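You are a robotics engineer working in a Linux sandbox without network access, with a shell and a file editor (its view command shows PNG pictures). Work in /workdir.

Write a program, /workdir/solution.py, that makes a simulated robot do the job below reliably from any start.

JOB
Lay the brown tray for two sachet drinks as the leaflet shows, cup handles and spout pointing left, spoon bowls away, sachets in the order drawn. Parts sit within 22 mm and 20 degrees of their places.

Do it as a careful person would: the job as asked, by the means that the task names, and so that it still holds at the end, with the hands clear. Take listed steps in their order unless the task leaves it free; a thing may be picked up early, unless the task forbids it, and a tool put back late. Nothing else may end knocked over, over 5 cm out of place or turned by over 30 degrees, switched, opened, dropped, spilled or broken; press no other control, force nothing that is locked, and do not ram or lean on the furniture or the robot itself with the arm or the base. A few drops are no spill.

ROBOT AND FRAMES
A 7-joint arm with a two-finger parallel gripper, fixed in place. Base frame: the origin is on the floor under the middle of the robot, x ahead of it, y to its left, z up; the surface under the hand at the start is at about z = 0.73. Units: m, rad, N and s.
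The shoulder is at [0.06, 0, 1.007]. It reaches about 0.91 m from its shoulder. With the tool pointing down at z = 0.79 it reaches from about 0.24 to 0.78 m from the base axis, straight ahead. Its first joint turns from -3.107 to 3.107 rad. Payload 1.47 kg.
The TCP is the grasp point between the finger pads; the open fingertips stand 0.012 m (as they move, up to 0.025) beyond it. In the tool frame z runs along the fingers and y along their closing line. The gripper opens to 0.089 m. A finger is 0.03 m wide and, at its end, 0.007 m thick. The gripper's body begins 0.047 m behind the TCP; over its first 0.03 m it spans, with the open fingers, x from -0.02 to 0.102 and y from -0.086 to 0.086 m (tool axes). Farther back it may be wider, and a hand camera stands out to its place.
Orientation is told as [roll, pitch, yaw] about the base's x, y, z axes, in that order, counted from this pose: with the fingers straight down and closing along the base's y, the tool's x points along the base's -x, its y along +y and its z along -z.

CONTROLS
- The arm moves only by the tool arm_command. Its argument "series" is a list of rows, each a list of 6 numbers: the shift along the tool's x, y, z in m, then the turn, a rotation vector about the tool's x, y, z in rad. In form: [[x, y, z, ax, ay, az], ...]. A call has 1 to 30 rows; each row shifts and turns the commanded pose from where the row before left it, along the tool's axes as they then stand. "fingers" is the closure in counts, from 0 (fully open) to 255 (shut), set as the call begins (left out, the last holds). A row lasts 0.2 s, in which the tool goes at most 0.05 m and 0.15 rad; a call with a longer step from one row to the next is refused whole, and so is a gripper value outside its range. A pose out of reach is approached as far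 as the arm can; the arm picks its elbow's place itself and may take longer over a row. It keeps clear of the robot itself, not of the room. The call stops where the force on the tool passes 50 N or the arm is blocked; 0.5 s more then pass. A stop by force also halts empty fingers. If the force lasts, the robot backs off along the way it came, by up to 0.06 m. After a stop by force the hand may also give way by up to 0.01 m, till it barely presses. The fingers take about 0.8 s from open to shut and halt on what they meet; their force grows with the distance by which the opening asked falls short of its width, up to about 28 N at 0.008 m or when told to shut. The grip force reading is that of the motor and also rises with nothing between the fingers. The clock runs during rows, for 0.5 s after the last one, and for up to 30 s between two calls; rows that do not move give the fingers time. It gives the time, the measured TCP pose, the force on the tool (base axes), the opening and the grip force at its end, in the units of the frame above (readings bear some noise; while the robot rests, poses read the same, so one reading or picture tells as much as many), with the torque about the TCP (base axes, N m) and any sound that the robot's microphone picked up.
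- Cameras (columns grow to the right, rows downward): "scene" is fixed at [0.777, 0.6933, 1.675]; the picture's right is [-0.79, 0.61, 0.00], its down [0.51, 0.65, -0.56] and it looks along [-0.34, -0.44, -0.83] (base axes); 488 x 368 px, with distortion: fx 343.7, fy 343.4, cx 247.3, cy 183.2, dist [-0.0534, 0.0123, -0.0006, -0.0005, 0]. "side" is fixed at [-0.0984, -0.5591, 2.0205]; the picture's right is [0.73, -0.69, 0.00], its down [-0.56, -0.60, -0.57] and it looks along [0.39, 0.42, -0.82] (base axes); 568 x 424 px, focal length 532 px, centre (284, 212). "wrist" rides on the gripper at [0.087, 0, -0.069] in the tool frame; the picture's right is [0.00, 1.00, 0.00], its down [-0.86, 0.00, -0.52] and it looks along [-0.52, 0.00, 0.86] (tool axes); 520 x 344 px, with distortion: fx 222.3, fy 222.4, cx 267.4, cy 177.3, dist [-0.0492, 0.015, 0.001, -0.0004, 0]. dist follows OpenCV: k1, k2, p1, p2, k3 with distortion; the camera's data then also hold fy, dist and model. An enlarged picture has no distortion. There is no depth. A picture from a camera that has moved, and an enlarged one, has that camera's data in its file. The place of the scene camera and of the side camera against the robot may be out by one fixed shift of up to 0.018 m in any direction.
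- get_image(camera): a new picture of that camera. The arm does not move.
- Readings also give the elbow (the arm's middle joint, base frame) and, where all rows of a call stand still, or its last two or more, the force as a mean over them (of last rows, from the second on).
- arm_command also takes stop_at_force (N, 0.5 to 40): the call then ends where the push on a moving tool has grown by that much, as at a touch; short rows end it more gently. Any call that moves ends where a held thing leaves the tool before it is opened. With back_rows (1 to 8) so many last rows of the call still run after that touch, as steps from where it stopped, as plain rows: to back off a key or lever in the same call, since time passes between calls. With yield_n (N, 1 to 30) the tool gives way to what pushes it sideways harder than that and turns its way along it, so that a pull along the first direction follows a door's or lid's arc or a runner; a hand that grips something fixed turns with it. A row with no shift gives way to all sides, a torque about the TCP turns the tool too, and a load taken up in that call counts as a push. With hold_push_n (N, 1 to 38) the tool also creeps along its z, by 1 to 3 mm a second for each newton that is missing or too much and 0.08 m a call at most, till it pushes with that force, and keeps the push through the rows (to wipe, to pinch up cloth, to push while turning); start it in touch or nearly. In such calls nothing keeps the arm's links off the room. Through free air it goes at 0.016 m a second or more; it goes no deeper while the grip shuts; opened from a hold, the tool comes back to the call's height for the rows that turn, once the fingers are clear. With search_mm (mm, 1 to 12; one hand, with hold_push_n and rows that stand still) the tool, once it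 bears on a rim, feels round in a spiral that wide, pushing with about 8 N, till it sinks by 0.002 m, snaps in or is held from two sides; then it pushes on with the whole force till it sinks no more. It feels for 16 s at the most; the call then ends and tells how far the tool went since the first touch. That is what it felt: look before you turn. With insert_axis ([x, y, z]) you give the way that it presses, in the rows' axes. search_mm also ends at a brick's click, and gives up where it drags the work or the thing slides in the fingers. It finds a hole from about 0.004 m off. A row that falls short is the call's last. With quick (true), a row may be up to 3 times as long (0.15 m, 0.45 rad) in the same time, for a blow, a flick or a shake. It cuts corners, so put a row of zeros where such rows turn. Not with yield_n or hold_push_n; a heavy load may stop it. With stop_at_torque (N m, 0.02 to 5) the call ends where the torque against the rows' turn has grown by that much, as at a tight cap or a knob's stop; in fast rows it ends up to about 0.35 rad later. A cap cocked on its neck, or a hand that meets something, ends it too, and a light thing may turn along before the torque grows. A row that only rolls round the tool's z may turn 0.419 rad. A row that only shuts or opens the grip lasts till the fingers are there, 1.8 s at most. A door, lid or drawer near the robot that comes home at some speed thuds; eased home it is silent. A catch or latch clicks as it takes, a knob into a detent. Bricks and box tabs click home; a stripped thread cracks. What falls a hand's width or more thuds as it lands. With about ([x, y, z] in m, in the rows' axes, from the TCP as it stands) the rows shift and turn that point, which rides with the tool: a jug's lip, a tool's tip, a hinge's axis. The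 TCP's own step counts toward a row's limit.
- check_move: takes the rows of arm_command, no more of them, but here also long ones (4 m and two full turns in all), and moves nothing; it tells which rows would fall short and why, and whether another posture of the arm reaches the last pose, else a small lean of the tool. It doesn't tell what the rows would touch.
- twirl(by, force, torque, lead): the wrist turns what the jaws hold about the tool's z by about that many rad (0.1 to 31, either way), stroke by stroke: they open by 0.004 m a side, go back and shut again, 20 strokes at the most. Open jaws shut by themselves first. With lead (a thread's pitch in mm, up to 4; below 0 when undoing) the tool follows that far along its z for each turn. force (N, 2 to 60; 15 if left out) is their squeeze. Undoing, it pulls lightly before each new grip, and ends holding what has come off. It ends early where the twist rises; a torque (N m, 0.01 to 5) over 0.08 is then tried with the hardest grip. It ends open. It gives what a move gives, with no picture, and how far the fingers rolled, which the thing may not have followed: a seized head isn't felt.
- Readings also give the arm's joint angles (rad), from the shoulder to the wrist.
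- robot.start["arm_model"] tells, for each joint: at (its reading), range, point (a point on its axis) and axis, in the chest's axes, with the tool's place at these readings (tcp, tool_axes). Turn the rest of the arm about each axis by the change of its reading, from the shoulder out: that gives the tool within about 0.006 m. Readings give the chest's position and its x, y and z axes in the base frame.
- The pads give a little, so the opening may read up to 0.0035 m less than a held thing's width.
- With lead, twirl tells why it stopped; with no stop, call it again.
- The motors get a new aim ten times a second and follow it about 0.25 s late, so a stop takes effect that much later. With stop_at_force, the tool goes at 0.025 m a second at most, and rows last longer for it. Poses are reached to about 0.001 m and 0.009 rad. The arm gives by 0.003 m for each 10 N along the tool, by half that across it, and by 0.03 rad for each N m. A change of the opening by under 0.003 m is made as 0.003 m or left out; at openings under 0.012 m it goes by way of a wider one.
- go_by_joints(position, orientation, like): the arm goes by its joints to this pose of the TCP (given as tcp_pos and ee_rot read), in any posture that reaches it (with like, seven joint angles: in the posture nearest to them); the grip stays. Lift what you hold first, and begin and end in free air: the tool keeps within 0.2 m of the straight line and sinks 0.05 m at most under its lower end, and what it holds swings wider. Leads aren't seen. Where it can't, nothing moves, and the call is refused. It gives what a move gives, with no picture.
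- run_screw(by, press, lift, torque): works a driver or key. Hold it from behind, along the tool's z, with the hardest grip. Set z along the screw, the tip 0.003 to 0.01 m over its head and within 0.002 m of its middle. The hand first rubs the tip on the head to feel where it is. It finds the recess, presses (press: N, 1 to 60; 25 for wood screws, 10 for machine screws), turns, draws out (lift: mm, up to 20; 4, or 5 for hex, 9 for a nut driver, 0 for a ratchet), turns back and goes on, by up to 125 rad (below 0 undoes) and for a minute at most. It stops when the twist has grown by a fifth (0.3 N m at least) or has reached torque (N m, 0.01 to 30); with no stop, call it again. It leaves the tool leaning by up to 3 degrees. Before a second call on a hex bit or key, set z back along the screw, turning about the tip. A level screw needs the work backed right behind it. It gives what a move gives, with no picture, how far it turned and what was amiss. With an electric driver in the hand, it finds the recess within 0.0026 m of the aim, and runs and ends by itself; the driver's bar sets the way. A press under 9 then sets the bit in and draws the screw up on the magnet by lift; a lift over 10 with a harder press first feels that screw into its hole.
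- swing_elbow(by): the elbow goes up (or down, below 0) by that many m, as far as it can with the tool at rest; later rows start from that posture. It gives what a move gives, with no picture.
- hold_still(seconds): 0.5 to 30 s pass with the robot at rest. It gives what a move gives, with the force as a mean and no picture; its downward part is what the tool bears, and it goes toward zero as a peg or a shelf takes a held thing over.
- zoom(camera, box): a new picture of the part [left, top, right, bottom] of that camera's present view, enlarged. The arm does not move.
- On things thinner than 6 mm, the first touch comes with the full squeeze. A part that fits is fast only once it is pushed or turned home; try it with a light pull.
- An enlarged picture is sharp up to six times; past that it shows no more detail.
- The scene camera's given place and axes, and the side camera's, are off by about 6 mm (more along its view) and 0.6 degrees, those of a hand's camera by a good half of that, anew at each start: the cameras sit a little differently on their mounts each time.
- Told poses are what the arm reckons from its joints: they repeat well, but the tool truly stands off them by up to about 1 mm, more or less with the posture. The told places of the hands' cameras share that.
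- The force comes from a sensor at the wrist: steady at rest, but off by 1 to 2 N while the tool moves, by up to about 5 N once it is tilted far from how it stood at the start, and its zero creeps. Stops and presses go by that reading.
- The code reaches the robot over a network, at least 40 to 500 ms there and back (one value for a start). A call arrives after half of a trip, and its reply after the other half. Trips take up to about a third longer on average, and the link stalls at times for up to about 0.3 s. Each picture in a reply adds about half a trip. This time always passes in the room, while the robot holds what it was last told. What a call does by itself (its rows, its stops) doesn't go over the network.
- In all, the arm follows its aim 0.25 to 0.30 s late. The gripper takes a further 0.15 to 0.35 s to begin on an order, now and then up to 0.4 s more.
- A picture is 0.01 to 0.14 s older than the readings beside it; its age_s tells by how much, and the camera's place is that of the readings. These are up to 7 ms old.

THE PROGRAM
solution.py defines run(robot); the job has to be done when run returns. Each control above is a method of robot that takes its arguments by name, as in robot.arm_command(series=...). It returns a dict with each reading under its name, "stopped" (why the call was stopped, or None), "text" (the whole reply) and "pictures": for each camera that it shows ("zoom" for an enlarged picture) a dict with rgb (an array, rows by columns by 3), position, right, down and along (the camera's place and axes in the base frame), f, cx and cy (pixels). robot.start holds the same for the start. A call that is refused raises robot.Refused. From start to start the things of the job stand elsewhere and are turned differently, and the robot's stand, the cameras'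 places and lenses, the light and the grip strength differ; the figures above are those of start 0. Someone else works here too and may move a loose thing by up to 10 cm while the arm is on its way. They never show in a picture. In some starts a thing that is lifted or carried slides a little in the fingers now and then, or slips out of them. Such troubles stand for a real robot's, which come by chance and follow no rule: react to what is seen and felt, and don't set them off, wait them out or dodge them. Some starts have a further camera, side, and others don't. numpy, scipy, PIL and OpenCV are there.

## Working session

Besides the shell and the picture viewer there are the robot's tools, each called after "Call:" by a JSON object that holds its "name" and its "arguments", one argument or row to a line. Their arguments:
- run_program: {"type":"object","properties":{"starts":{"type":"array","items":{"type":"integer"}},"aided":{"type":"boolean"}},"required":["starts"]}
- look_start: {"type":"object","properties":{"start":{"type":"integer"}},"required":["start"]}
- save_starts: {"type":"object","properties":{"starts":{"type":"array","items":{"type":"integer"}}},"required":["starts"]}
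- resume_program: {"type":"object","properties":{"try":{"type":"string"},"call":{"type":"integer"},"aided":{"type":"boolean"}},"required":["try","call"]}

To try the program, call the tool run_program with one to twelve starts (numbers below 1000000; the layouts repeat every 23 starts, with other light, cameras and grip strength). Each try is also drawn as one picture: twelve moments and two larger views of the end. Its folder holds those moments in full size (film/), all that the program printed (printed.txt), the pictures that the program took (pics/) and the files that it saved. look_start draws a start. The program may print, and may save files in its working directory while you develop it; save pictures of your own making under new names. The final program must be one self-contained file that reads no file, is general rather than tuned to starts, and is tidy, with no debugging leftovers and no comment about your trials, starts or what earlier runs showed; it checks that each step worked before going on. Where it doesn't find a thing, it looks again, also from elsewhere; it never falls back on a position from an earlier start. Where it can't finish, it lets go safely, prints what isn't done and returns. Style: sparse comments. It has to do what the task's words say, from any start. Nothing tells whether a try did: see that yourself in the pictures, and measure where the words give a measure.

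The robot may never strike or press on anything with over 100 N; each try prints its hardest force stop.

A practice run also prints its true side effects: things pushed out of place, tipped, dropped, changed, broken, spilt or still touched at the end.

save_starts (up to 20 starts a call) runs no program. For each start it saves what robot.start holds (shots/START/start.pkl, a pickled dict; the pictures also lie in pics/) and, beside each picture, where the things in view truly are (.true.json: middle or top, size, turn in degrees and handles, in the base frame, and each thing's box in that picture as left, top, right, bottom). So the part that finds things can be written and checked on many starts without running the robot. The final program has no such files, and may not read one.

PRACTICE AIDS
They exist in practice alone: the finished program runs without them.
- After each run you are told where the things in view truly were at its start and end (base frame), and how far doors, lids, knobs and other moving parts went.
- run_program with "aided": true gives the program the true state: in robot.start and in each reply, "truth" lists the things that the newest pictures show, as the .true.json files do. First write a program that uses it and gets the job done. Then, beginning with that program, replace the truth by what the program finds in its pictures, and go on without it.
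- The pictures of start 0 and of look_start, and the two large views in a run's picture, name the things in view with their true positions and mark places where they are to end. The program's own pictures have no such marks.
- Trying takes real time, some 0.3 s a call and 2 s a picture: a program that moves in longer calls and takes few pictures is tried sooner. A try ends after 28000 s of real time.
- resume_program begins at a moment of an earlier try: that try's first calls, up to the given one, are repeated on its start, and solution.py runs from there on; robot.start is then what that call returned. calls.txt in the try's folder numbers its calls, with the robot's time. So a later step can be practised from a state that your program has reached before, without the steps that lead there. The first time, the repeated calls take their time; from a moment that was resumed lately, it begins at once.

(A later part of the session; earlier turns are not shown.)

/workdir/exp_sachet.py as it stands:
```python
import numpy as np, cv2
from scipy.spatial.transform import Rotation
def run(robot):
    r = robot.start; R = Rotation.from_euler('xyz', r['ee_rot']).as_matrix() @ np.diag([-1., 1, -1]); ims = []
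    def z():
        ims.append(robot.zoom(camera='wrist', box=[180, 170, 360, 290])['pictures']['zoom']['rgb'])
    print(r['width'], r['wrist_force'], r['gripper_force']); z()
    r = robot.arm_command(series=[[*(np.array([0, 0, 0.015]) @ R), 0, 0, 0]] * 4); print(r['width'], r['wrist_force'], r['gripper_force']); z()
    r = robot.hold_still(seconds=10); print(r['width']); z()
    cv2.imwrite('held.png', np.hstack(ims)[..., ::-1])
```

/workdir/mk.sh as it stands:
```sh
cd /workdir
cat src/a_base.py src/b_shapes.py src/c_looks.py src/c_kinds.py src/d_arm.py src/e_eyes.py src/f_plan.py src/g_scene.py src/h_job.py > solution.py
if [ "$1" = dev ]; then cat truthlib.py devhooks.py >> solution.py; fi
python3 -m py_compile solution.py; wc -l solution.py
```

```bash
cd /workdir; cat src/g_scene.py src/h_job.py
```

```text
# Keeping track of the things

GLIMPSED, FOUND, SURE = 0.18, 0.28, 0.45
# The three sachets in the leaflet's picture of the finished tray, from the left, and the colours printed for the flavours
DRAWN_AT = np.array([[0, 144, 114.5], [0, 133.5, 111.5], [0, 123, 109]]) / 1000 @ turn(-LEAFLET_LEAN * Y)
PRINTED = {'orange': (-0.53, -0.13, 0.29), 'lemon': (-0.25, -0.4, 0.03), 'berry': (-0.84, 0.61, 0.21)}


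class Scene:
    def __init__(self, robot, arm):
        self.robot, self.arm, self.eyes = robot, arm, Eyes()
        self.lens = View(robot.start['pictures']['wrist'])
        self.eye, self.eye_axes = (self.lens.p - arm.p) @ arm.R, arm.R.T @ self.lens.R
        self.things = []

    def all(self, kind):
        return sorted((t for t in self.things if t.kind is kind), key=lambda t: -t.p[1])

    def riders(self, base):
        return [t for t in self.things if base.kind in t.kind.seats and base.covers(t.p)]

    def snap(self, point, radius):
        """An enlarged picture around a point, from where the hand is."""
        v = ((point - self.arm.p) @ self.arm.R - self.eye) @ self.eye_axes
        scale, size = self.lens.f / max(v[2], 0.05), np.array(self.lens.colours.shape[1::-1])
        half = np.clip(1.1 * radius * scale / size[1], 0.085, 0.3) * size
        middle = np.clip(scale * v[:2] + self.lens.centre, half, size - half)
        reply = self.robot.zoom(camera='wrist', box=np.r_[middle - half, middle + half].astype(int).tolist())
        return View(reply['pictures']['zoom'])

    def aim(self, point, distance=0.3, slant=0.0, towards=(0.0,), sides=around(12)):
        """Brings the camera over a point, looking down or with a slant to one of some headings, as near as it can."""
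        ray = self.eye_axes @ unit(np.array([0, -0.35, 1]))
        leans = np.array([0, 0.15, 0.3, 0.45, 0.6, 0.75, -0.15, -0.3])
        wanted = np.array([tip(slant, way) @ tool(side, np.arccos(ray[2]), side) for way in towards for side in sides])
        R = (tip(leans, azimuth(point - self.arm.model.shoulder))[:, None] @ wanted).reshape(-1, 3, 3)
        for stretch in (1, 1.3, 0.8, 1.6):
            p = point - R @ (self.eye + stretch * distance * ray)
            cost, q = self.arm.rate(p[:, None], R, hand(self.arm.width) + [0, 0, 0, 0.02], self.things)
            cost += 6 * np.repeat(np.abs(leans), len(wanted)) + 0.2 * np.abs(q - self.arm.q).max(axis=1)
            if np.isfinite(cost.min()):
                return self.arm.travel(q[cost.argmin()], self.things)
        raise Trouble('no place to look from')

    def look(self, point, radius, *aiming, **options):
        self.aim(point, *aiming, **options)
        return self.snap(point, radius)

    def sweep(self, shift=0.0):
        """Views of the whole table, each with the point in its middle."""
        points = [np.array([0.54 + shift / 3, y + shift, TABLE]) for y in (0.56, 0.28, 0, -0.28, -0.56)]
        return [(self.look(point, 0.3, 0.58, sides=(PI / 2, -PI / 2)), point) for point in points]

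    def resting(self, thing, middle, reach):
        """The poses near a point in which a thing may rest: on the table, or on or in another thing."""
        kind, places = thing.kind, grid(np.r_[middle[:2], TABLE], reach, 1.15 * thing.kind.gaps[0])
        free = np.ones(len(places), bool)
        for other in sorted(self.things, key=lambda t: t.p[2]):
            if other.kind in kind.seats:
                places[other.covers(places), 2] = other.p[2] + kind.seats[other.kind]
            elif other is not thing and kind not in other.kind.seats:
                free &= ~other.covers(places)
        for tray in self.all(TRAY):
            free &= np.abs(places[:, 1] - tray.p[1]) < 0.7
        if kind is not SPOON:
            return poses(places[free], rz(np.array(kind.yaws)))
        lying = poses(places[free] + 0.01 * UP, rz(kind.yaws) @ turn(-0.055 * Y))
        yaws = np.tile(around(90), 3)
        bowls = self.all(BEAKER)[0].p + np.repeat([0.047, 0.052, 0.057], 90)[:, None] * heading(yaws) + 0.125 * UP
        return np.vstack([lying[0], bowls]), np.vstack([lying[1], np.float32(rz(yaws) @ turn(-0.96 * Y))])

    def search(self, views, thing, middle, reach):
        """Fits for a thing near a point, save those that are its twin."""
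        p, R = self.resting(thing, middle, reach)
        fits = self.eyes.search(views, thing.kind, p, R, loose=thing.kind is SPOON) if len(p) else []
        if thing.fallen:
            fits.append(self.eyes.roam(views, FALLEN.get(thing.kind, thing.kind), middle, reach, self.twins(thing)))
            fits[-1].score -= 0.08 * (thing.kind not in FALLEN)
        return [fit for fit in fits if self.apart(fit, thing)]

    def twins(self, thing):
        return [twin for twin in self.all(thing.kind) if twin is not thing]

    def apart(self, fit, thing):
        return not any(twin.covers(fit.p) for twin in self.twins(thing))

    def candidates(self, sweep, thing):
        fits = [fit for view, point in sweep for fit in self.search([view], thing, point, (0.38, 0.2))]
        if thing.kind in (TRAY, LEAFLET):
            fits = [self.eyes.refine([view for view, _ in sweep], fit) for fit in fits]
        fits.sort(key=lambda fit: -fit.score)
        return [fit for i, fit in enumerate(fits) if all(norm(fit.p - better.p) > 0.05 for better in fits[:i])]

    def fit(self, views, thing, guess):
        """The pose that the views bear out best. A thing is taken to have stayed, and to stand level, unless they object."""
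        fits = [self.eyes.refine(views, guess, loose=thing.kind is SPOON)]
        fits[0].score *= self.apart(fits[0], thing)
        if thing.kind is not SPOON or fits[0].score < SURE:
            fits += self.search(views, thing, guess.p, 0.12)
        for fit in fits:
            fit.score += 0.05 * fit.near(guess, 0.012, 0.3)
        best = max(fits, key=lambda fit: fit.score)
        if thing.kind is SPOON:
            return self.face(views, best)
        if thing.kind.grips:
            tilted = self.eyes.refine(views, best, loose=True)
            tilted.score -= 0.05 if thing.kind in (POT_LID, BOWL_LID) else 0.15
            best = max(best, tilted, key=lambda fit: fit.score)
        return best

    def face(self, views, spoon):
        """Turns a spoon's fit over if need be.

        Hollow side up, a leaning spoon's tip is darker than its neck, and a lying spoon's rim is well off the ground.
        """
        ends = spoon.world([[(x, y, 0) for y in (-0.003, 0, 0.003)] for x in (0.021, -0.021)])
        at_tip, at_neck = self.eyes.sample(views[0], ends)[..., 0].mean(axis=1)
        ground = TRAY_FLOOR if self.all(TRAY)[0].covers(spoon.p) else TABLE
        if (at_tip < at_neck if spoon.R[2, 0] > 0.5 else spoon.p[2] > ground + 0.0055) == (spoon.R[2, 2] > 0):
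            return spoon
        return self.eyes.refine(views, Thing(SPOON, spoon.p, spoon.R @ turn(PI * X)), loose=True)

    def settle(self, thing, fit):
        """Takes on a new pose; what stands on the thing or in it goes along."""
        change = rz(thing.offset(fit)[1])
        for rider in self.riders(thing):
            rider.p, rider.R = fit.p + change @ (rider.p - thing.p), change @ rider.R
        thing.p, thing.R, thing.score = fit.p, fit.R, fit.score

    def examine(self, thing, guess):
        """The best fit from two sides, near where a thing may be."""
        kind = thing.kind
        radius, distance = (0.26, 0.55) if kind is TRAY else (0.11, 0.3)
        slants = (0.35, 0.7) if kind in SACHETS.values() else (0, 0.3 if kind is TRAY else 0.55)
        for _ in range(3):
            point = guess.world(kind.middle)
            facing = azimuth(point) if len(kind.yaws) == 1 else guess.yaw + PI / 2 * (kind in (RACK, HOLDER))
            views = [self.look(point, radius, distance, slant, facing + np.array([PI, -PI]) / 2) for slant in slants]
            fit = self.fit(views, thing, guess)
            if fit.score < GLIMPSED or fit.near(guess, 0.05, 0.6):
                break
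            guess = fit
        if self.riders(thing) and fit.near(thing, 0.012, 0.3):
            fit.score += FOUND - GLIMPSED
        return fit

    def inspect(self, thing):
        """Brings a thing's pose up to date. Where it is gone it may have fallen, and the whole table is searched for it."""
        best = self.examine(thing, thing)
        if best.score < (SURE if thing.fallen else FOUND):
            thing.score, thing.fallen = 0.0, bool(thing.kind.grips)
            afar = (guess for shift in (0.1, -0.1) for guess in self.candidates(self.sweep(shift), thing)[:3])
            for guess in itertools.chain([thing], afar):
                best = max(best, self.examine(thing, guess), key=lambda fit: fit.score)
                if best.score > SURE:
                    break
        if best.score < FOUND:
            raise Trouble(f'the {thing.kind.name} is nowhere to be seen')
        if not (thing.kind is TRAY and best.near(thing, 0.005, 0.02)):
            self.settle(thing, best)

    def still_there(self, part):
        """A last look with the fingers round the part. Spoons and sachets show too little from there."""
        if part.kind is SPOON or part.kind in SACHETS.values():
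            return True
        view = self.snap(part.world(part.kind.middle), 0.08)
        best = self.eyes.search([view], part.kind, *poses(grid(part.p, 0.036, 0.003), [part.R]))[0]
        return best.score > 0.2 and norm(best.p - part.p) < 0.005

    def survey(self, shift):
        """Finds every thing from afar, sets the camera's place right, then looks at each thing from near by."""
        sweep = self.sweep(shift)
        self.things, self.eyes = [], Eyes()
        bare = np.vstack([grid([0.55, y, TABLE], (0.25, 0.12), 0.01) for y in (-0.38, 0.38)])
        self.eyes.table = np.nanmedian(np.hstack([self.eyes.sample(view, bare[None]) for view, _ in sweep])[0], axis=0)
        for kind in (TRAY, LEAFLET, CUP, CUP, SAUCER, SAUCER, POT_LID, BOWL_LID, POT, RACK, BEAKER, BOWL, HOLDER):
            fits = self.candidates(sweep, Thing(kind, np.zeros(3), np.eye(3)))
            if not fits or kind in (TRAY, LEAFLET) and fits[0].score < GLIMPSED:
                raise Trouble(f'the {kind.name} is nowhere to be seen')
            self.things.append(fits[0])
        (lid,), (beaker,), (holder,) = map(self.all, (BOWL_LID, BEAKER, HOLDER))
        self.calibrate(lid)
        for thing in self.things[:2]:
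            self.settle(thing, self.eyes.refine([view for view, _ in sweep], thing))
        for thing in self.things[2:]:
            self.inspect(thing)
        for kind, base in [(SPOON, beaker), (SPOON, beaker), *((kind, holder) for kind in SACHETS.values())]:
            self.things.append(Thing(kind, base.p + (0.1 if kind is SPOON else 0.004) * UP, base.R))
            self.inspect(self.things[-1])

    def calibrate(self, lid):
        for _ in range(3):
            self.inspect(lid)
            point, views = lid.world(lid.kind.middle), []
            outward = azimuth(point)
            for side, aside, distance, slant in ((0, 0, 0.45, 0), (0, 0, 0.28, 0.6), (0, 0, 0.28, -0.6), (0, 0.09, 0.25, 0),
                                                 (0, -0.09, 0.25, 0), (2.1, 0.09, 0.25, 0), (2.1, -0.09, 0.25, 0),
                                                 (-2.1, 0.09, 0.25, 0), (-2.1, -0.09, 0.25, 0)):
                with suppress(Trouble):
                    self.aim(point + aside * heading(outward + side + PI / 2), distance, slant, [outward + PI / 2], [outward + side])
                    views.append(self.snap(point, 0.05))
            if self.eyes.calibrate(views, lid):
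                return
        raise Trouble('the camera could not be calibrated')

    def read_leaflet(self):
        """The flavours in the order drawn, from the left."""
        leaflet = self.all(LEAFLET)[0]
        shifts = grid(np.zeros(3), 0.012, 0.001)[:, ::-1] @ turn(-LEAFLET_LEAN * Y)
        spots, orders = leaflet.world(DRAWN_AT + shifts[:, None]), list(itertools.permutations(PRINTED))
        for slant, aside in ((0.5, 0), (0.7, 0.4), (0.7, -0.4), (0.3, 0)):
            view = self.look(leaflet.world(DRAWN_AT[1]), 0.05, slant=slant, towards=[leaflet.yaw + aside])
            colours = self.eyes.sample(view, spots)
            misfits = [np.nanmin(norm((colours - [PRINTED[f] for f in order]) * [0.2, 1, 2]).sum(axis=1)) for order in orders]
            best, second = np.argsort(misfits)[:2]
            if misfits[best] < 0.75 * misfits[second]:
                return orders[best]
        raise Trouble('the leaflet could not be read')


# The job

@dataclass(eq=False)
class Step:
    """A part belongs at `spot` (mm ahead, to the left and up) from its base, turned by `yaw` against the tray."""
    stage: int
    name: str
    part: Thing
    base: Thing
    spot: tuple
    yaw: float = 0.0
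    tries: int = 0
    troubles: int = 0
    failures: list = field(default_factory=list)


class Job:
    def __init__(self, robot):
        self.robot, self.arm = robot, Arm(robot)
        self.scene = Scene(robot, self.arm)
        self.steps, self.spots = [], []

    def list_steps(self):
        """The leaflet's second and third steps. A spoon that is easy to lay goes to the tight place by the rim."""
        scene = self.scene
        (tray,), (rack,), (pot,), (bowl,) = map(scene.all, (TRAY, RACK, POT, BOWL))
        saucers, cups = scene.all(SAUCER), scene.all(CUP)
        spoons = sorted(scene.all(SPOON), key=lambda spoon: -spoon.R[2, 2])
        sachets = [scene.all(SACHETS[flavour])[0] for flavour in scene.read_leaflet()]
        return [Step(2, 'right spoon', spoons[0], tray, (14, -176, 15)),
                Step(2, 'left spoon', spoons[1], tray, (14, 34, 15)),
                Step(2, 'left saucer', saucers[0], tray, (-58, 137, 5)),
                Step(2, 'right saucer', saucers[1], tray, (-58, -73, 5)),
                Step(2, 'sugar bowl', bowl, tray, (95, -172, 5)),
                Step(2, 'pot', pot, tray, (88, -45, 5), PI / 2),
                Step(2, 'rack', rack, tray, (86, 143, 5)),
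                Step(3, 'left cup', cups[0], saucers[0], (0, 0, 5), PI / 2),
                Step(3, 'right cup', cups[1], saucers[1], (0, 0, 5), PI / 2),
                Step(3, 'sugar lid', scene.all(BOWL_LID)[0], bowl, (0, 0, 49)),
                Step(3, 'pot lid', scene.all(POT_LID)[0], pot, (0, 0, 86)),
                *(Step(3, sachet.kind.name, sachet, rack, (0, 32 - 32 * i, 4)) for i, sachet in enumerate(sachets))]

    def goal(self, step):
        facing = self.scene.all(TRAY)[0].yaw
        if step.base.kind is RACK:
            facing += wrap(step.base.yaw - facing, PI)
        return Thing(step.part.kind, step.base.p + rz(facing) @ step.spot / 1000, rz(facing + step.yaw))

    def stopovers(self, part):
        """Where a part can be put for a better grip: a spoon back in the beaker, anything on the roomiest bare spot."""
        kind, others = part.kind, [t for t in self.scene.things if t is not part and t.kind is not TRAY]
        if kind is SPOON:
            beaker = self.scene.all(BEAKER)[0]
            for roll, yaw in itertools.product((0, PI), (PI, PI / 2, -PI / 2)):
                R = rz(yaw) @ turn(-1.3 * Y) @ turn(roll * X)
                yield Thing(kind, beaker.p + R[:, 0] * [0.08, 0.08, 0.153], R, fallen=True)
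        spot = max(self.spots, key=lambda p: min(0.15, *(norm((t.p - p)[:2]) for t in others)) - 0.05 * norm(part.p - p))
        for yaw, (height, attitude) in itertools.product((PI / 2, -PI / 2, 0, PI), kind.lies):
            R = rz(azimuth(spot) + PI + yaw) @ attitude
            yield Thing(kind, spot + height * UP - R @ kind.middle * [1, 1, 0], R, fallen=True)

    def route(self, step, failed):
        """A plan to the part's place, or else to a stopover from where it can go on; and where that plan ends."""
        part, goal, things = step.part, self.goal(step), self.scene.things
        if plan := make_plan(self.arm, part, goal, things, failed):
            return plan, goal
        for stop in self.stopovers(part) if part.fallen or step.troubles > 2 else ():
            if part.kind is SPOON or make_plan(self.arm, stop, goal, [stop if t is part else t for t in things], []):
                if plan := make_plan(self.arm, part, stop, things, failed):
                    return plan, stop
        raise Trouble('no way to move it')

    def sits(self, step):
        part, goal = step.part, self.goal(step)
        slack, rise, tilt = (0.005, 0.003, 0.07) if part.kind in (POT_LID, BOWL_LID) else (0.014, 0.008, 0.25)
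        level = part.p[2] - goal.p[2] < rise and part.R[2, 2] > np.cos(tilt)
        return part.score > 0 and level and part.near(goal, slack, 0.24)

    def take(self, part, plan, check):
        arm, grip = self.arm, plan.grip
        arm.grip(grip.opening)
        arm.travel(plan.posture, self.scene.things)
        arm.feel(plan.approach[2:], [plan.R] * 3, step=0.004)
        if norm(arm.p - plan.approach[-1]) > 0.004:
            trouble = 'the fingers met something'
        elif check and not self.scene.still_there(part):
            trouble = 'it has been moved'
        elif arm.grip(0) < EMPTY or abs(arm.width - grip.width) > 0.006:
            trouble = 'the grip missed'
            arm.grip(grip.opening)
        else:
            return
        arm.back_up(step=0.01)
        raise Trouble(trouble)

    def bring(self, part, plan, goal):
        """Carries the held part over and sets it down by touch; where its way is barred, it is put back."""
        arm, taken = self.arm, len(self.arm.trail)
        (points, axes), (lower, lower_axes) = plan.carry, plan.lower
        if (arm.move([plan.pull, points[0]], [plan.R, axes[0]], step=0.015) and arm.move(points[1:], axes[1:])
                and arm.feel([lower[0] + (0.012 + part.kind.sag) * UP], lower_axes[:1])):
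            arm.feel(lower, lower_axes, force=18 if part.kind in (SAUCER, CUP) else 7, step=0.003)
        if arm.width < max(EMPTY, plan.grip.width - 0.008):
            self.lost(part, plan)
        if norm(arm.p - lower[-1]) > 0.015:
            arm.back_up(min(taken + 2, len(arm.trail)), step=0.02)
            arm.back_up(taken, step=0.004, stop_at_force=7)
            arm.grip(plan.grip.opening)
            arm.back_up(step=0.01)
            raise Trouble('its way was barred')
        arm.grip(plan.grip.release)
        arm.move([plan.leave + arm.p - lower[-1]], step=0.008)
        arm.rise()
        part.p, part.R, part.score, part.fallen = goal.p, goal.R, 0.0, goal.fallen

    def lost(self, part, plan):
        arm, grip = self.arm, plan.grip
        part.p, part.score, part.fallen = np.r_[(arm.p - arm.R @ grip.R.T @ grip.p)[:2], TABLE], 0.0, True
        arm.grip(grip.opening)
        arm.rise()
        raise Trouble('it slipped out of the fingers')

    def lay(self, step):
        scene, part = self.scene, step.part
        scene.inspect(step.base)
        if part.kind is SPOON:
            for neighbour in scene.all(BEAKER) + scene.all(SPOON):
                if neighbour is not part and norm((neighbour.p - part.p)[:2]) < 0.07:
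                    scene.inspect(neighbour)
        scene.inspect(part)
        if self.sits(step):
            return
        failed = [grip for p, grip in step.failures if norm(p - part.p) < 0.004]
        plan, goal = self.route(step, failed)
        step.failures.append((part.p, plan.grip))
        self.take(part, plan, check=not failed)
        self.bring(part, plan, goal)
        scene.inspect(part)

    def undone(self):
        return [step for step in self.steps if not self.sits(step)]

    def next_step(self):
        """Stage by stage; within a stage, a part that will not go now gets further turns after the others."""
        undone = self.undone()
        ready = [step for step in undone if step.tries < 12 and not any(other.part is step.base for other in undone)]
        return min(ready, key=lambda step: (step.stage, step.troubles // 3), default=None)

    def prepare(self):
        for shift in (0, 0.1, -0.1):
            try:
                self.scene.survey(shift)
                self.steps = self.list_steps()
                self.spots = [t.p + 0.005 * UP * (t.kind is TRAY) for t in self.scene.things if t.kind in (TRAY, SAUCER, CUP)]
                return
            except Trouble as trouble:
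                print(f'Survey: {trouble}')
        raise Trouble('nothing is laid')

    def finish(self):
        """Works through the steps, then looks at everything once more and mends what is amiss."""
        while self.next_step():
            while step := self.next_step():
                step.tries += 1
                try:
                    self.lay(step)
                except Trouble as trouble:
                    step.troubles += 1
                    print(f'{step.name}: {trouble}')
            for thing in self.scene.all(TRAY) + [step.part for step in self.steps if self.sits(step)]:
                with suppress(Trouble):
                    self.scene.inspect(thing)
        if self.undone():
            raise Trouble('not laid: ' + ', '.join(step.name for step in self.undone()))


def run(robot):
    job = Job(robot)
    try:
        job.prepare()
        job.finish()
        print('The tray is laid.')
    except Trouble as trouble:
        print(f'Not finished: {trouble}')
```

```bash
cd /workdir; cp solution.py exp_sachet.py; cp -r src src_v4; sh mk.sh; cat devhooks.py; cat drops.py; cat dry.py; cat tplan.py
```

```text
1178 solution.py


import pickle, time
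np.set_printoptions(precision=1, suppress=True, linewidth=170)
LOG, SHOTS, DEV = [], [], dict(t=0, truth=[], tag='', calls=0)
def log(*a): LOG.append('%4.0f #%d ' % (DEV['t'], DEV['calls']) + ' '.join(map(str, a)))
def say(*a): log(*a); _print(*a)
_print = print
def print(*a): say(*a)
class Spy:
    def __init__(s, r): s.r = r; s.start = r.start; s.Refused = r.Refused
    def __getattr__(s, name):
        def call(**k):
            o = getattr(s.r, name)(**k); DEV['t'] = o.get('t', DEV['t']); DEV['calls'] += 1
            if name == 'zoom':
                pic = dict(o['pictures']['zoom']); pic['jpg'] = cv2.imencode('.jpg', pic.pop('rgb')[..., ::-1], [1, 97, cv2.IMWRITE_JPEG_SAMPLING_FACTOR, cv2.IMWRITE_JPEG_SAMPLING_FACTOR_444])[1]
                DEV['truth'] = [x for x in (from_truth(t) for t in o.get('truth', []) if 'centre' in t) if x]
                a = DEV['job'].arm
                SHOTS.append(dict(tag=DEV['tag'], pic=pic, truth=o.get('truth', []), p=a.p, R=a.R, call=DEV['calls']))
            if o.get('sound'): say('   sound', DEV['tag'], o['sound'])
            if o.get('stopped'): log('      stopped', o['stopped'][:90], 'w %.1f' % (o['width'] * 1e3))
            return o
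        return call
def err(f):
    ts = [t for t in DEV['truth'] if t.kind is f.kind]
    if not ts: return 0, ''
    t = min(ts, key=lambda t: norm(t.p - f.p)); a = 0 if f.kind.turns == ROUND else np.degrees(wrap(f.yaw - t.yaw, 2 * PI / f.kind.turns))
    return max(norm(f.p - t.p) * 1e3 / (2 if f.kind is SPOON else 1), abs(a) / 2), 'err %s yaw %.0f truetilt %s' % ((f.p - t.p) * 1e3, a, t.tilt)
_fit = Scene.fit
def fit(self, views, thing, guess):
    t0 = time.process_time(); f = _fit(self, views, thing, guess); e, txt = err(f)
    SHOTS[-1]['fit'] = dict(kind=thing.kind.name, guess=(guess.p, guess.R), fit=(f.p, f.R, f.score), things=[(t.kind.name, t.p, t.R) for t in self.things], me=self.things.index(thing), mount=self.eyes.mount.copy(), table=self.eyes.table)
    (say if f.score < 0.2 or (e > 6 and len(SHOTS) > 8 and not thing.fallen) else log)('  fit[%d]' % (len(SHOTS) - 1), thing.kind.name, '%.2f' % f.score, 'at', f.p * 1e3, 'moved', (f.p - guess.p) * 1e3, 'yaw %.0f tilt %.0f' % (np.degrees(f.yaw), np.degrees(np.arccos(min(1, f.R[2, 2])))), txt, 'cpu %.1f' % (time.process_time() - t0))
    return f
Scene.fit = fit
_cal = Eyes.calibrate
def cal(self, views, lid):
    ok = _cal(self, views, lid); log('calib', ok, len(views), self.mount * 1e3, err(lid)[1]); return ok
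Eyes.calibrate = cal
_sweep = Scene.sweep
def sweep(self, shift=0.0):
    (say if shift else log)('SWEEP', shift, DEV['tag']); return _sweep(self, shift)
Scene.sweep = sweep
_lay = Job.lay
def lay(self, step):
    DEV['tag'] = step.name; log('LAY', step.name); _lay(self, step); g = self.goal(step)
    (log if self.sits(step) else say)('   stop' if step.part.fallen else '   end', step.name, (step.part.p - g.p) * 1e3, 'yaw %.0f tilt %.0f' % (np.degrees(wrap(step.part.yaw - g.yaw)), np.degrees(np.arccos(min(1, step.part.R[2, 2])))), self.sits(step))
Job.lay = lay
_plan = make_plan
def make_plan(arm, part, goal, things, failed):
    DEV.setdefault('plans', []).append(dict(q=arm.q, things=[(t.kind.name, t.p, t.R) for t in things], me=things.index(part), goal=(goal.p, goal.R), call=DEV['calls']))
    t0 = time.process_time(); p = _plan(arm, part, goal, things, failed)
    if not p: log('   no plan', goal.p * 1e3, 'cpu %.1f' % (time.process_time() - t0)); return p
    log('   plan[%d] tilt %.0f open %.0f cost %.1f skew %s h %.2f cpu %.1f' % (len(DEV['plans']) - 1, np.degrees(np.arccos(min(1, -p.R[2, 2]))), p.grip.opening * 1e3, p.grip.cost, p.grip.skew, p.carry[0][0, 2], time.process_time() - t0)); DEV['plan'] = p
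    return p
_grip = Arm.grip
def grip(self, width):
    before = self.width; w = _grip(self, width)
    if width == 0: log('   shut %.1f' % (w * 1e3))
    elif 'plan' in DEV and norm(self.p - DEV['plan'].lower[0][-1]) < 0.04: log('   set', (self.p - DEV['plan'].lower[0][-1]) * 1e3, 'w %.1f' % (before * 1e3))
    return w
Arm.grip = grip
_init = Job.__init__
def init(self, robot): _init(self, robot); DEV['job'] = self
Job.__init__ = init
_run = run
def run(robot):
    t0 = time.time()
    try: _run(Spy(robot))
    finally:
        say('t %.0f calls %d pics %d cpu %.0f real %.0f' % (DEV['t'], DEV['calls'], len(SHOTS), time.process_time(), time.time() - t0))
        open('log.txt', 'w').write('\n'.join(LOG) + '\n'); st = {k: v for k, v in robot.start.items() if k != 'pictures'}
        pickle.dump(dict(shots=SHOTS, plans=DEV.get('plans'), start=st), open('shots.pkl', 'wb'))


# dev only: lets chosen parts go on their way, so that the recovery can be practised
NAMES = {'pot': 'hot water pot', 'rack': 'sachet rack'}
DROP = dict(rng=None)
_bring = Job.bring
def bring(self, part, plan, goal):
    if DROP['rng'] is None:
        DROP['rng'] = np.random.default_rng(int(np.asarray(self.robot.start['pictures']['wrist']['rgb'], dtype=np.int64).sum()))
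    name, rng, arm = DEV['tag'], DROP['rng'], self.arm
    key = next((k for k in POOL if k in name and ('lid' in k) == ('lid' in name)), None)
    if goal.fallen or part.fallen and DROP.get(name) or key is None or rng.random() > POOL[key] or DROP.get(name): return _bring(self, part, plan, goal)
    DROP[name] = 1
    points, axes = plan.carry; n = 1 if rng.random() < PTOP else int(rng.integers(2, len(points) - 1))
    arm.move([plan.pull, points[0]], [plan.R, axes[0]], step=0.015)
    if n > 1: arm.move(points[1:n], axes[1:n])
    arm.move(points[n - 1:n + 2], axes[n - 1:n + 2], fingers=int(np.interp(min(OPEN, plan.grip.width + 0.02), [0, 0.0192, 0.044, OPEN], [255, 200, 128, 0])))
    try: self.lost(part, plan)
    except Trouble: pass
    guess = part.p; self.scene.look(guess, 0.25, 0.4)
    ts = [t for t in SHOTS[-1]['truth'] if t['name'] == NAMES.get(part.kind.name, part.kind.name) and 'centre' in t]
    t = min(ts, key=lambda t: norm(np.array(t['centre']) - guess)) if ts else {}
    say('DROP[%d]' % (len(SHOTS) - 1), name, n, 'at', np.array(t.get('centre', [0, 0, 0])) * 1e3, 'tilt', t.get('tilt'))
    raise Trouble('dropped')
Job.bring = bring
_lay2 = Job.lay
def lay2(self, step):
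    try: _lay2(self, step)
    except Trouble as e:
        if 'nowhere' in str(e): step.tries += 12
        if 'no way' in str(e): step.tries += 4
        if str(e) != 'dropped': raise
Job.lay = lay2
_steps = Job.list_steps
Job.list_steps = lambda self: _steps(self)[:NSTEPS]
_say = say
def say(*a): (log if str(a[0]).startswith(('  fit', 'SWEEP', '   sound')) else _say)(*a)
exec(open('rv.py').read()); exec(open('src/h_job.py').read())
import re
class Fake:
    def __init__(s,st): s.start=st
def lay_states():
    out={}
    for d in sorted(glob.glob('runs/01[89]*')+glob.glob('runs/02[123]*')):
        s=int(re.search(r'start(\d+)',d)[1])
        if s%23 in out or not os.path.exists(d+'/shots.pkl'): continue
        D=pickle.load(open(d+'/shots.pkl','rb'))
        if D['plans']: out[s%23]=(s,D['start'],D['plans'][0])
    return out
if not os.path.exists('data/lay.pkl'): pickle.dump(lay_states(),open('data/lay.pkl','wb'))
LAY=pickle.load(open('data/lay.pkl','rb'))
def job_of(k):
    s,st,pl=LAY[k]; job=Job.__new__(Job); job.arm=Arm(Fake(st)); sc=job.scene=Scene.__new__(Scene); sc.arm=job.arm
    sc.things=[Thing(KINDS[n],p.copy(),R.copy(),1.0) for n,p,R in pl['things']]; sc.read_leaflet=lambda:('orange','lemon','berry')
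    job.steps=job.list_steps(); return job
if __name__=='__main__':
  for k in (map(int,sys.argv[1:]) if sys.argv[1:] else sorted(LAY)):
    job=job_of(k); out=[]; t0=time.time()
    for step in job.steps[:14 if os.environ.get("ALL") else 7]:
        goal=job.goal(step); part=step.part
        try:
            p=make_plan(job.arm,part,goal,job.scene.things,[])
            if not p: raise Trouble
            job.arm.q=p.posture
            gap2=clearance(posed(hand(p.grip.release),*p.lower),[t for t in job.scene.things if t is not part]).min()
            out.append(f"{step.name[:1]}{part.kind.name[:3]}:c{p.grip.cost:.1f},g{gap2*1e3:.0f},h{(p.carry[0][0,2]-TABLE)*100:.0f}")
        except Trouble as e: out.append(f'**{step.name}**')
        part.p,part.R=goal.p,goal.R
    print(k,'%.0fs'%(time.time()-t0),' '.join(out),flush=True)
exec(open('tcase.py').read().split("if __name__")[0]); exec(open('src/h_job.py').read())
import re
LAY=pickle.load(open('data/lay.pkl','rb'))
class Fake:
    def __init__(s,st): s.start=st
ST=pickle.load(open('shots/0/start.pkl','rb'))
FITS=pickle.load(open('data/casefits.pkl','rb')) if os.path.exists('data/casefits.pkl') else {}
def setup(k):
    c,sc,th,vs=case(k); job=Job.__new__(Job); job.arm=sc.arm=Arm(Fake(ST)); job.scene=sc; sc.read_leaflet=lambda:('orange','lemon','berry')
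    if k not in FITS:
        t0=time.time(); f=sc.fit(vs,th,th); report(k,c,f,t0); FITS[k]=(f.p,f.R); pickle.dump(FITS,open('data/casefits.pkl','wb'))
    th.p,th.R=FITS[k]
    for t in sc.things:
        if 'sachet' in t.kind.name and t is not th and t.kind is not HOLDER and not sc.all(HOLDER)[0].covers(t.p): t.p=np.array([0.5,-0.9,TABLE])
    step=[s for s in job.list_steps() if s.part is th][0]
    s0=int(re.search(r'start(\d+)',c['run'])[1])%23; job.spots=[p+0.005*UP*(n=='tray') for n,p,R in LAY[s0][2]['things'] if n in('tray','saucer','cup')]
    return job,step
def desc(p): return 'tilt %.0f cost %.1f open %.0f h %.0f'%(np.degrees(np.arccos(min(1,-p.R[2,2]))),p.grip.cost,p.grip.opening*1e3,(p.carry[0][0,2]-TABLE)*100)
if __name__=='__main__':
  for k in map(int,sys.argv[1:]):
    job,step=setup(k); th=step.part; t0=time.time(); out=[]
    for rnd in range(3):
        try: p,goal=job.route(step,[])
        except Trouble: out.append('NO WAY'); break
        out.append(('stop ' if goal.fallen else 'final ')+desc(p))
        if not goal.fallen or goal.p[2]>0.8: break
        out.append(str(goal.p)); th.p,th.R=goal.p,goal.R
    print('  ->',k,th.kind.name,*out,'cpu %.0f'%(time.time()-t0),flush=True)
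```

Call:
{"name": "run_program", "arguments": {
  "starts": [500,501,502,503,504,505]
}}

```text
start 500: the program ran to its end; ended at 1037 s after 620 calls; force stops 0; side effects: none; picture: runs/027_start500/film.png
truly, at the start (base frame, m): serving tray middle [0.47, 0.09, 0.74], turned -90.0 degrees; saucer middle [0.349, 0.414, 0.739], turned -91.0 degrees; cup middle [0.555, 0.391, 0.76], turned -8.0 degrees; spoon middle [0.529, 0.535, 0.809], turned -127.0 degrees; saucer middle [0.322, -0.269, 0.739], turned 52.0 degrees; cup middle [0.508, -0.237, 0.76], turned 13.0 degrees; spoon middle [0.52, 0.554, 0.809], turned 170.0 degrees; sachet rack middle [0.596, -0.367, 0.746], turned -115.0 degrees; orange sachet middle [0.696, -0.225, 0.775], turned -90.0 degrees; lemon sachet middle [0.632, -0.225, 0.775], turned -90.0 degrees; berry sachet middle [0.664, -0.225, 0.775], turned -90.0 degrees; hot water pot middle [0.735, 0.421, 0.776], turned -79.0 degrees; pot lid middle [0.317, 0.591, 0.743], turned 83.0 degrees; sugar bowl middle [0.722, -0.37, 0.757], turned 130.0 degrees; sugar lid middle [0.394, -0.443, 0.743], turned -173.0 degrees
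truly, at the end (base frame, m): serving tray middle [0.47, 0.09, 0.74], turned -90.0 degrees; saucer middle [0.405, 0.231, 0.744], turned 123.0 degrees; cup middle [0.403, 0.246, 0.77], turned 92.0 degrees; spoon middle [0.432, -0.08, 0.742], turned -1.0 degrees; saucer middle [0.406, 0.021, 0.744], turned -173.0 degrees; cup middle [0.409, 0.031, 0.77], turned 92.0 degrees; spoon middle [0.423, 0.128, 0.742], turned 0.0 degrees; sachet rack middle [0.546, 0.236, 0.751], turned 0.0 degrees; orange sachet middle [0.546, 0.27, 0.78], turned 0.0 degrees; lemon sachet middle [0.547, 0.238, 0.78], turned 0.0 degrees; berry sachet middle [0.546, 0.205, 0.78], turned 1.0 degrees; hot water pot middle [0.558, 0.046, 0.781], turned -90.0 degrees; pot lid middle [0.56, 0.049, 0.834], turned -37.0 degrees; sugar bowl middle [0.565, -0.077, 0.762], turned 116.0 degrees; sugar lid middle [0.564, -0.077, 0.797], turned -173.0 degrees; leaflet middle [0.795, 0.075, 0.863], turned -89.0 degrees
truly, parts that move: light switch rocker turns from -7 (shut) to 7 (open) degrees: 7 at the start, 7 to 7 on the way, 7 at the end
left saucer: it slipped out of the fingers
right saucer: the fingers met something
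sugar bowl: it has been moved
rack: it has been moved
left cup: it has been moved
right cup: it has been moved
sugar lid: it has been moved
pot lid: it has been moved
The tray is laid.

start 501: the program ran to its end; ended at 979 s after 518 calls; force stops 0; side effects: none; picture: runs/027_start501/film.png
truly, at the start (base frame, m): serving tray middle [0.47, 0.09, 0.74], turned -90.0 degrees; saucer middle [0.379, 0.413, 0.739], turned -91.0 degrees; cup middle [0.557, 0.395, 0.76], turned -22.0 degrees; spoon middle [0.536, 0.55, 0.809], turned -150.0 degrees; saucer middle [0.349, -0.247, 0.739], turned -83.0 degrees; cup middle [0.529, -0.214, 0.76], turned 25.0 degrees; spoon middle [0.536, 0.571, 0.809], turned 147.0 degrees; sachet rack middle [0.519, -0.35, 0.746], turned -12.0 degrees; orange sachet middle [0.696, -0.225, 0.775], turned -90.0 degrees; lemon sachet middle [0.632, -0.225, 0.775], turned -90.0 degrees; berry sachet middle [0.664, -0.225, 0.775], turned -90.0 degrees; hot water pot middle [0.738, 0.464, 0.776], turned -160.0 degrees; pot lid middle [0.345, 0.57, 0.744], turned -93.0 degrees; sugar bowl middle [0.658, -0.346, 0.757], turned -78.0 degrees; sugar lid middle [0.375, -0.389, 0.743], turned -157.0 degrees; leaflet middle [0.736, 0.09, 0.863], turned -88.0 degrees
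truly, at the end (base frame, m): serving tray middle [0.47, 0.09, 0.74], turned -90.0 degrees; saucer middle [0.407, 0.233, 0.744], turned 104.0 degrees; cup middle [0.41, 0.248, 0.77], turned 91.0 degrees; spoon middle [0.427, -0.081, 0.742], turned -2.0 degrees; saucer middle [0.408, 0.024, 0.744], turned -53.0 degrees; cup middle [0.41, 0.033, 0.77], turned 89.0 degrees; spoon middle [0.426, 0.122, 0.742], turned 6.0 degrees; sachet rack middle [0.548, 0.239, 0.751], turned 1.0 degrees; orange sachet middle [0.548, 0.269, 0.78], turned 1.0 degrees; lemon sachet middle [0.548, 0.237, 0.78], turned 1.0 degrees; berry sachet middle [0.549, 0.206, 0.78], turned 1.0 degrees; hot water pot middle [0.557, 0.046, 0.781], turned -90.0 degrees; pot lid middle [0.558, 0.05, 0.834], turned -152.0 degrees; sugar bowl middle [0.567, -0.078, 0.762], turned -51.0 degrees; sugar lid middle [0.566, -0.078, 0.797], turned -127.0 degrees; leaflet middle [0.736, 0.09, 0.863], turned -88.0 degrees
truly, parts that move: light switch rocker turns from -7 (shut) to 7 (open) degrees: 7 at the start, 7 to 7 on the way, 7 at the end
The tray is laid.

start 502: the program ran to its end; ended at 928 s after 532 calls; force stops 0; side effects: none; picture: runs/027_start502/film.png
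truly, at the start (base frame, m): serving tray middle [0.42, -0.16, 0.74], turned -90.0 degrees; saucer middle [0.304, 0.325, 0.739], turned 179.0 degrees; cup middle [0.479, 0.145, 0.76], turned -25.0 degrees; spoon middle [0.467, 0.265, 0.809], turned -157.0 degrees; saucer middle [0.277, -0.511, 0.739], turned -22.0 degrees; cup middle [0.479, -0.464, 0.76], turned 25.0 degrees; spoon middle [0.469, 0.285, 0.809], turned 140.0 degrees; sachet rack middle [0.465, -0.603, 0.746], turned -86.0 degrees; orange sachet middle [0.646, -0.475, 0.775], turned -90.0 degrees; lemon sachet middle [0.582, -0.475, 0.775], turned -90.0 degrees; berry sachet middle [0.614, -0.475, 0.775], turned -90.0 degrees; hot water pot middle [0.672, 0.234, 0.776], turned 138.0 degrees; pot lid middle [0.556, 0.402, 0.743], turned -83.0 degrees; sugar bowl middle [0.639, -0.557, 0.757], turned -88.0 degrees; sugar lid middle [0.295, -0.666, 0.743], turned -86.0 degrees; leaflet middle [0.747, -0.134, 0.863], turned -98.0 degrees
truly, at the end (base frame, m): serving tray middle [0.42, -0.16, 0.74], turned -90.0 degrees; saucer middle [0.358, -0.023, 0.744], turned 133.0 degrees; cup middle [0.362, -0.007, 0.77], turned 89.0 degrees; spoon middle [0.38, -0.329, 0.742], turned -1.0 degrees; saucer middle [0.359, -0.229, 0.744], turned 98.0 degrees; cup middle [0.359, -0.22, 0.77], turned 90.0 degrees; spoon middle [0.377, -0.121, 0.742], turned 0.0 degrees; sachet rack middle [0.504, -0.017, 0.751], turned -3.0 degrees; orange sachet middle [0.505, 0.015, 0.78], turned 178.0 degrees; lemon sachet middle [0.503, -0.019, 0.78], turned -3.0 degrees; berry sachet middle [0.503, -0.05, 0.78], turned -2.0 degrees; hot water pot middle [0.509, -0.21, 0.781], turned -90.0 degrees; pot lid middle [0.509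, -0.206, 0.834], turned -86.0 degrees; sugar bowl middle [0.515, -0.333, 0.762], turned -73.0 degrees; sugar lid middle [0.516, -0.334, 0.797], turned -41.0 degrees; leaflet middle [0.747, -0.134, 0.863], turned -98.0 degrees
pot lid: it has been moved
The tray is laid.

start 503: the program ran to its end; ended at 857 s after 516 calls; force stops 0; side effects: none; picture: runs/027_start503/film.png
truly, at the start (base frame, m): serving tray middle [0.42, 0.04, 0.74], turned -90.0 degrees; saucer middle [0.302, 0.365, 0.739], turned -86.0 degrees; cup middle [0.487, 0.35, 0.76], turned -21.0 degrees; spoon middle [0.487, 0.493, 0.809], turned -168.0 degrees; saucer middle [0.281, -0.329, 0.739], turned -170.0 degrees; cup middle [0.453, -0.266, 0.76], turned 12.0 degrees; spoon middle [0.492, 0.513, 0.809], turned 130.0 degrees; sachet rack middle [0.531, -0.426, 0.746], turned -111.0 degrees; orange sachet middle [0.646, -0.275, 0.775], turned -90.0 degrees; lemon sachet middle [0.582, -0.275, 0.775], turned -90.0 degrees; berry sachet middle [0.614, -0.275, 0.775], turned -90.0 degrees; hot water pot middle [0.665, 0.379, 0.776], turned -66.0 degrees; pot lid middle [0.345, 0.514, 0.744], turned -76.0 degrees; sugar bowl middle [0.65, -0.429, 0.757], turned -173.0 degrees; sugar lid middle [0.366, -0.48, 0.743], turned 59.0 degrees; leaflet middle [0.739, 0.008, 0.863], turned -101.0 degrees
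truly, at the end (base frame, m): serving tray middle [0.42, 0.04, 0.74], turned -90.0 degrees; saucer middle [0.353, 0.175, 0.744], turned 167.0 degrees; cup middle [0.356, 0.188, 0.77], turned 89.0 degrees; spoon middle [0.379, -0.136, 0.742], turned 1.0 degrees; saucer middle [0.361, -0.033, 0.744], turned -169.0 degrees; cup middle [0.364, -0.024, 0.77], turned 88.0 degrees; spoon middle [0.376, 0.073, 0.742], turned 3.0 degrees; sachet rack middle [0.497, 0.183, 0.751], turned 1.0 degrees; orange sachet middle [0.498, 0.214, 0.78], turned 0.0 degrees; lemon sachet middle [0.498, 0.181, 0.78], turned 1.0 degrees; berry sachet middle [0.498, 0.15, 0.78], turned 2.0 degrees; hot water pot middle [0.509, -0.007, 0.781], turned -90.0 degrees; pot lid middle [0.51, -0.004, 0.834], turned -136.0 degrees; sugar bowl middle [0.515, -0.131, 0.762], turned -158.0 degrees; sugar lid middle [0.514, -0.132, 0.797], turned 104.0 degrees; spoon pot middle [0.5, 0.501, 0.78], turned -105.0 degrees
The tray is laid.

start 504: the program ran to its end; ended at 1031 s after 541 calls; force stops 0; side effects: none; picture: runs/027_start504/film.png
truly, at the start (base frame, m): serving tray middle [0.47, -0.06, 0.74], turned -90.0 degrees; saucer middle [0.359, 0.271, 0.739], turned -94.0 degrees; cup middle [0.568, 0.248, 0.76], turned -21.0 degrees; spoon middle [0.529, 0.39, 0.809], turned -159.0 degrees; saucer middle [0.362, -0.444, 0.739], turned -93.0 degrees; cup middle [0.529, -0.364, 0.76], turned 25.0 degrees; spoon middle [0.532, 0.411, 0.809], turned 139.0 degrees; sachet rack middle [0.493, -0.581, 0.746], turned 88.0 degrees; orange sachet middle [0.696, -0.375, 0.775], turned -90.0 degrees; lemon sachet middle [0.632, -0.375, 0.775], turned -90.0 degrees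; berry sachet middle [0.664, -0.375, 0.775], turned -90.0 degrees; hot water pot middle [0.783, 0.29, 0.776], turned -71.0 degrees; pot lid middle [0.392, 0.45, 0.743], turned -150.0 degrees; sugar bowl middle [0.578, -0.492, 0.757], turned 87.0 degrees; sugar lid middle [0.33, -0.581, 0.743], turned -112.0 degrees; leaflet middle [0.791, -0.054, 0.863], turned -92.0 degrees
truly, at the end (base frame, m): serving tray middle [0.47, -0.06, 0.74], turned -90.0 degrees; saucer middle [0.41, 0.075, 0.744], turned 148.0 degrees; cup middle [0.414, 0.09, 0.77], turned 87.0 degrees; spoon middle [0.429, -0.233, 0.742], turned 0.0 degrees; saucer middle [0.408, -0.132, 0.744], turned 10.0 degrees; cup middle [0.41, -0.124, 0.77], turned 88.0 degrees; spoon middle [0.424, -0.024, 0.742], turned 0.0 degrees; sachet rack middle [0.55, 0.082, 0.751], turned 179.0 degrees; orange sachet middle [0.551, 0.112, 0.78], turned -1.0 degrees; lemon sachet middle [0.551, 0.082, 0.78], turned -1.0 degrees; berry sachet middle [0.55, 0.049, 0.78], turned 1.0 degrees; hot water pot middle [0.56, -0.111, 0.781], turned -90.0 degrees; pot lid middle [0.56, -0.107, 0.834], turned 135.0 degrees; sugar bowl middle [0.565, -0.233, 0.762], turned 102.0 degrees; sugar lid middle [0.566, -0.233, 0.797], turned -23.0 degrees; spoon pot middle [0.544, 0.401, 0.78], turned -91.0 degrees
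truly, parts that move: light switch rocker turns from -7 (shut) to 7 (open) degrees: 7 at the start, 7 to 7 on the way, 7 at the end
left saucer: the fingers met something
sugar lid: it has been moved
The tray is laid.

start 505: the program ran to its end; ended at 901 s after 534 calls; force stops 0; side effects: none; picture: runs/027_start505/film.png
truly, at the start (base frame, m): serving tray middle [0.42, -0.01, 0.74], turned -90.0 degrees; saucer middle [0.289, 0.337, 0.739], turned -70.0 degrees; cup middle [0.516, 0.301, 0.76], turned -34.0 degrees; spoon middle [0.466, 0.453, 0.809], turned -139.0 degrees; saucer middle [0.292, -0.332, 0.739], turned 176.0 degrees; cup middle [0.479, -0.314, 0.76], turned 25.0 degrees; spoon middle [0.462, 0.474, 0.809], turned 159.0 degrees; sachet rack middle [0.407, -0.487, 0.746], turned -76.0 degrees; orange sachet middle [0.646, -0.325, 0.775], turned -90.0 degrees; lemon sachet middle [0.582, -0.325, 0.775], turned -90.0 degrees; berry sachet middle [0.614, -0.325, 0.775], turned -90.0 degrees; hot water pot middle [0.679, 0.286, 0.776], turned -129.0 degrees; pot lid middle [0.303, 0.495, 0.743], turned -78.0 degrees; sugar bowl middle [0.619, -0.425, 0.757], turned -72.0 degrees; sugar lid middle [0.53, -0.475, 0.743], turned -167.0 degrees; spoon pot middle [0.478, 0.467, 0.78], turned -73.0 degrees
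truly, at the end (base frame, m): serving tray middle [0.42, -0.01, 0.74], turned -90.0 degrees; saucer middle [0.358, 0.125, 0.744], turned -156.0 degrees; cup middle [0.362, 0.139, 0.77], turned 87.0 degrees; spoon middle [0.377, -0.186, 0.742], turned 0.0 degrees; saucer middle [0.359, -0.083, 0.744], turned -107.0 degrees; cup middle [0.361, -0.075, 0.77], turned 89.0 degrees; spoon middle [0.377, 0.025, 0.742], turned -1.0 degrees; sachet rack middle [0.498, 0.133, 0.751], turned 0.0 degrees; orange sachet middle [0.498, 0.163, 0.78], turned 0.0 degrees; lemon sachet middle [0.499, 0.131, 0.78], turned 0.0 degrees; berry sachet middle [0.499, 0.1, 0.78], turned 1.0 degrees; hot water pot middle [0.509, -0.059, 0.781], turned -90.0 degrees; pot lid middle [0.51, -0.055, 0.834], turned -138.0 degrees; sugar bowl middle [0.515, -0.181, 0.762], turned -42.0 degrees; sugar lid middle [0.515, -0.182, 0.797], turned -138.0 degrees; spoon pot middle [0.476, 0.466, 0.78], turned -75.0 degrees
right saucer: it slipped out of the fingers
The tray is laid.
```

```bash
cd /workdir; ls runs | tail -8; ls runs/027_start500; cat runs/027_start500/printed.txt; ls runs/027_start500/pics | wc -l; diff <(cat src/a_base.py src/b_shapes.py src/c_looks.py src/c_kinds.py src/d_arm.py src/e_eyes.py src/f_plan.py src/g_scene.py src/h_job.py) solution.py && echo same
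```

```text
026_start424
026_start425
027_start500
027_start501
027_start502
027_start503
027_start504
027_start505
calls.txt
film
film.png
pics
printed.txt
solution.py
left saucer: it slipped out of the fingers
right saucer: the fingers met something
sugar bowl: it has been moved
rack: it has been moved
left cup: it has been moved
right cup: it has been moved
sugar lid: it has been moved
pot lid: it has been moved
The tray is laid.
434
same
```

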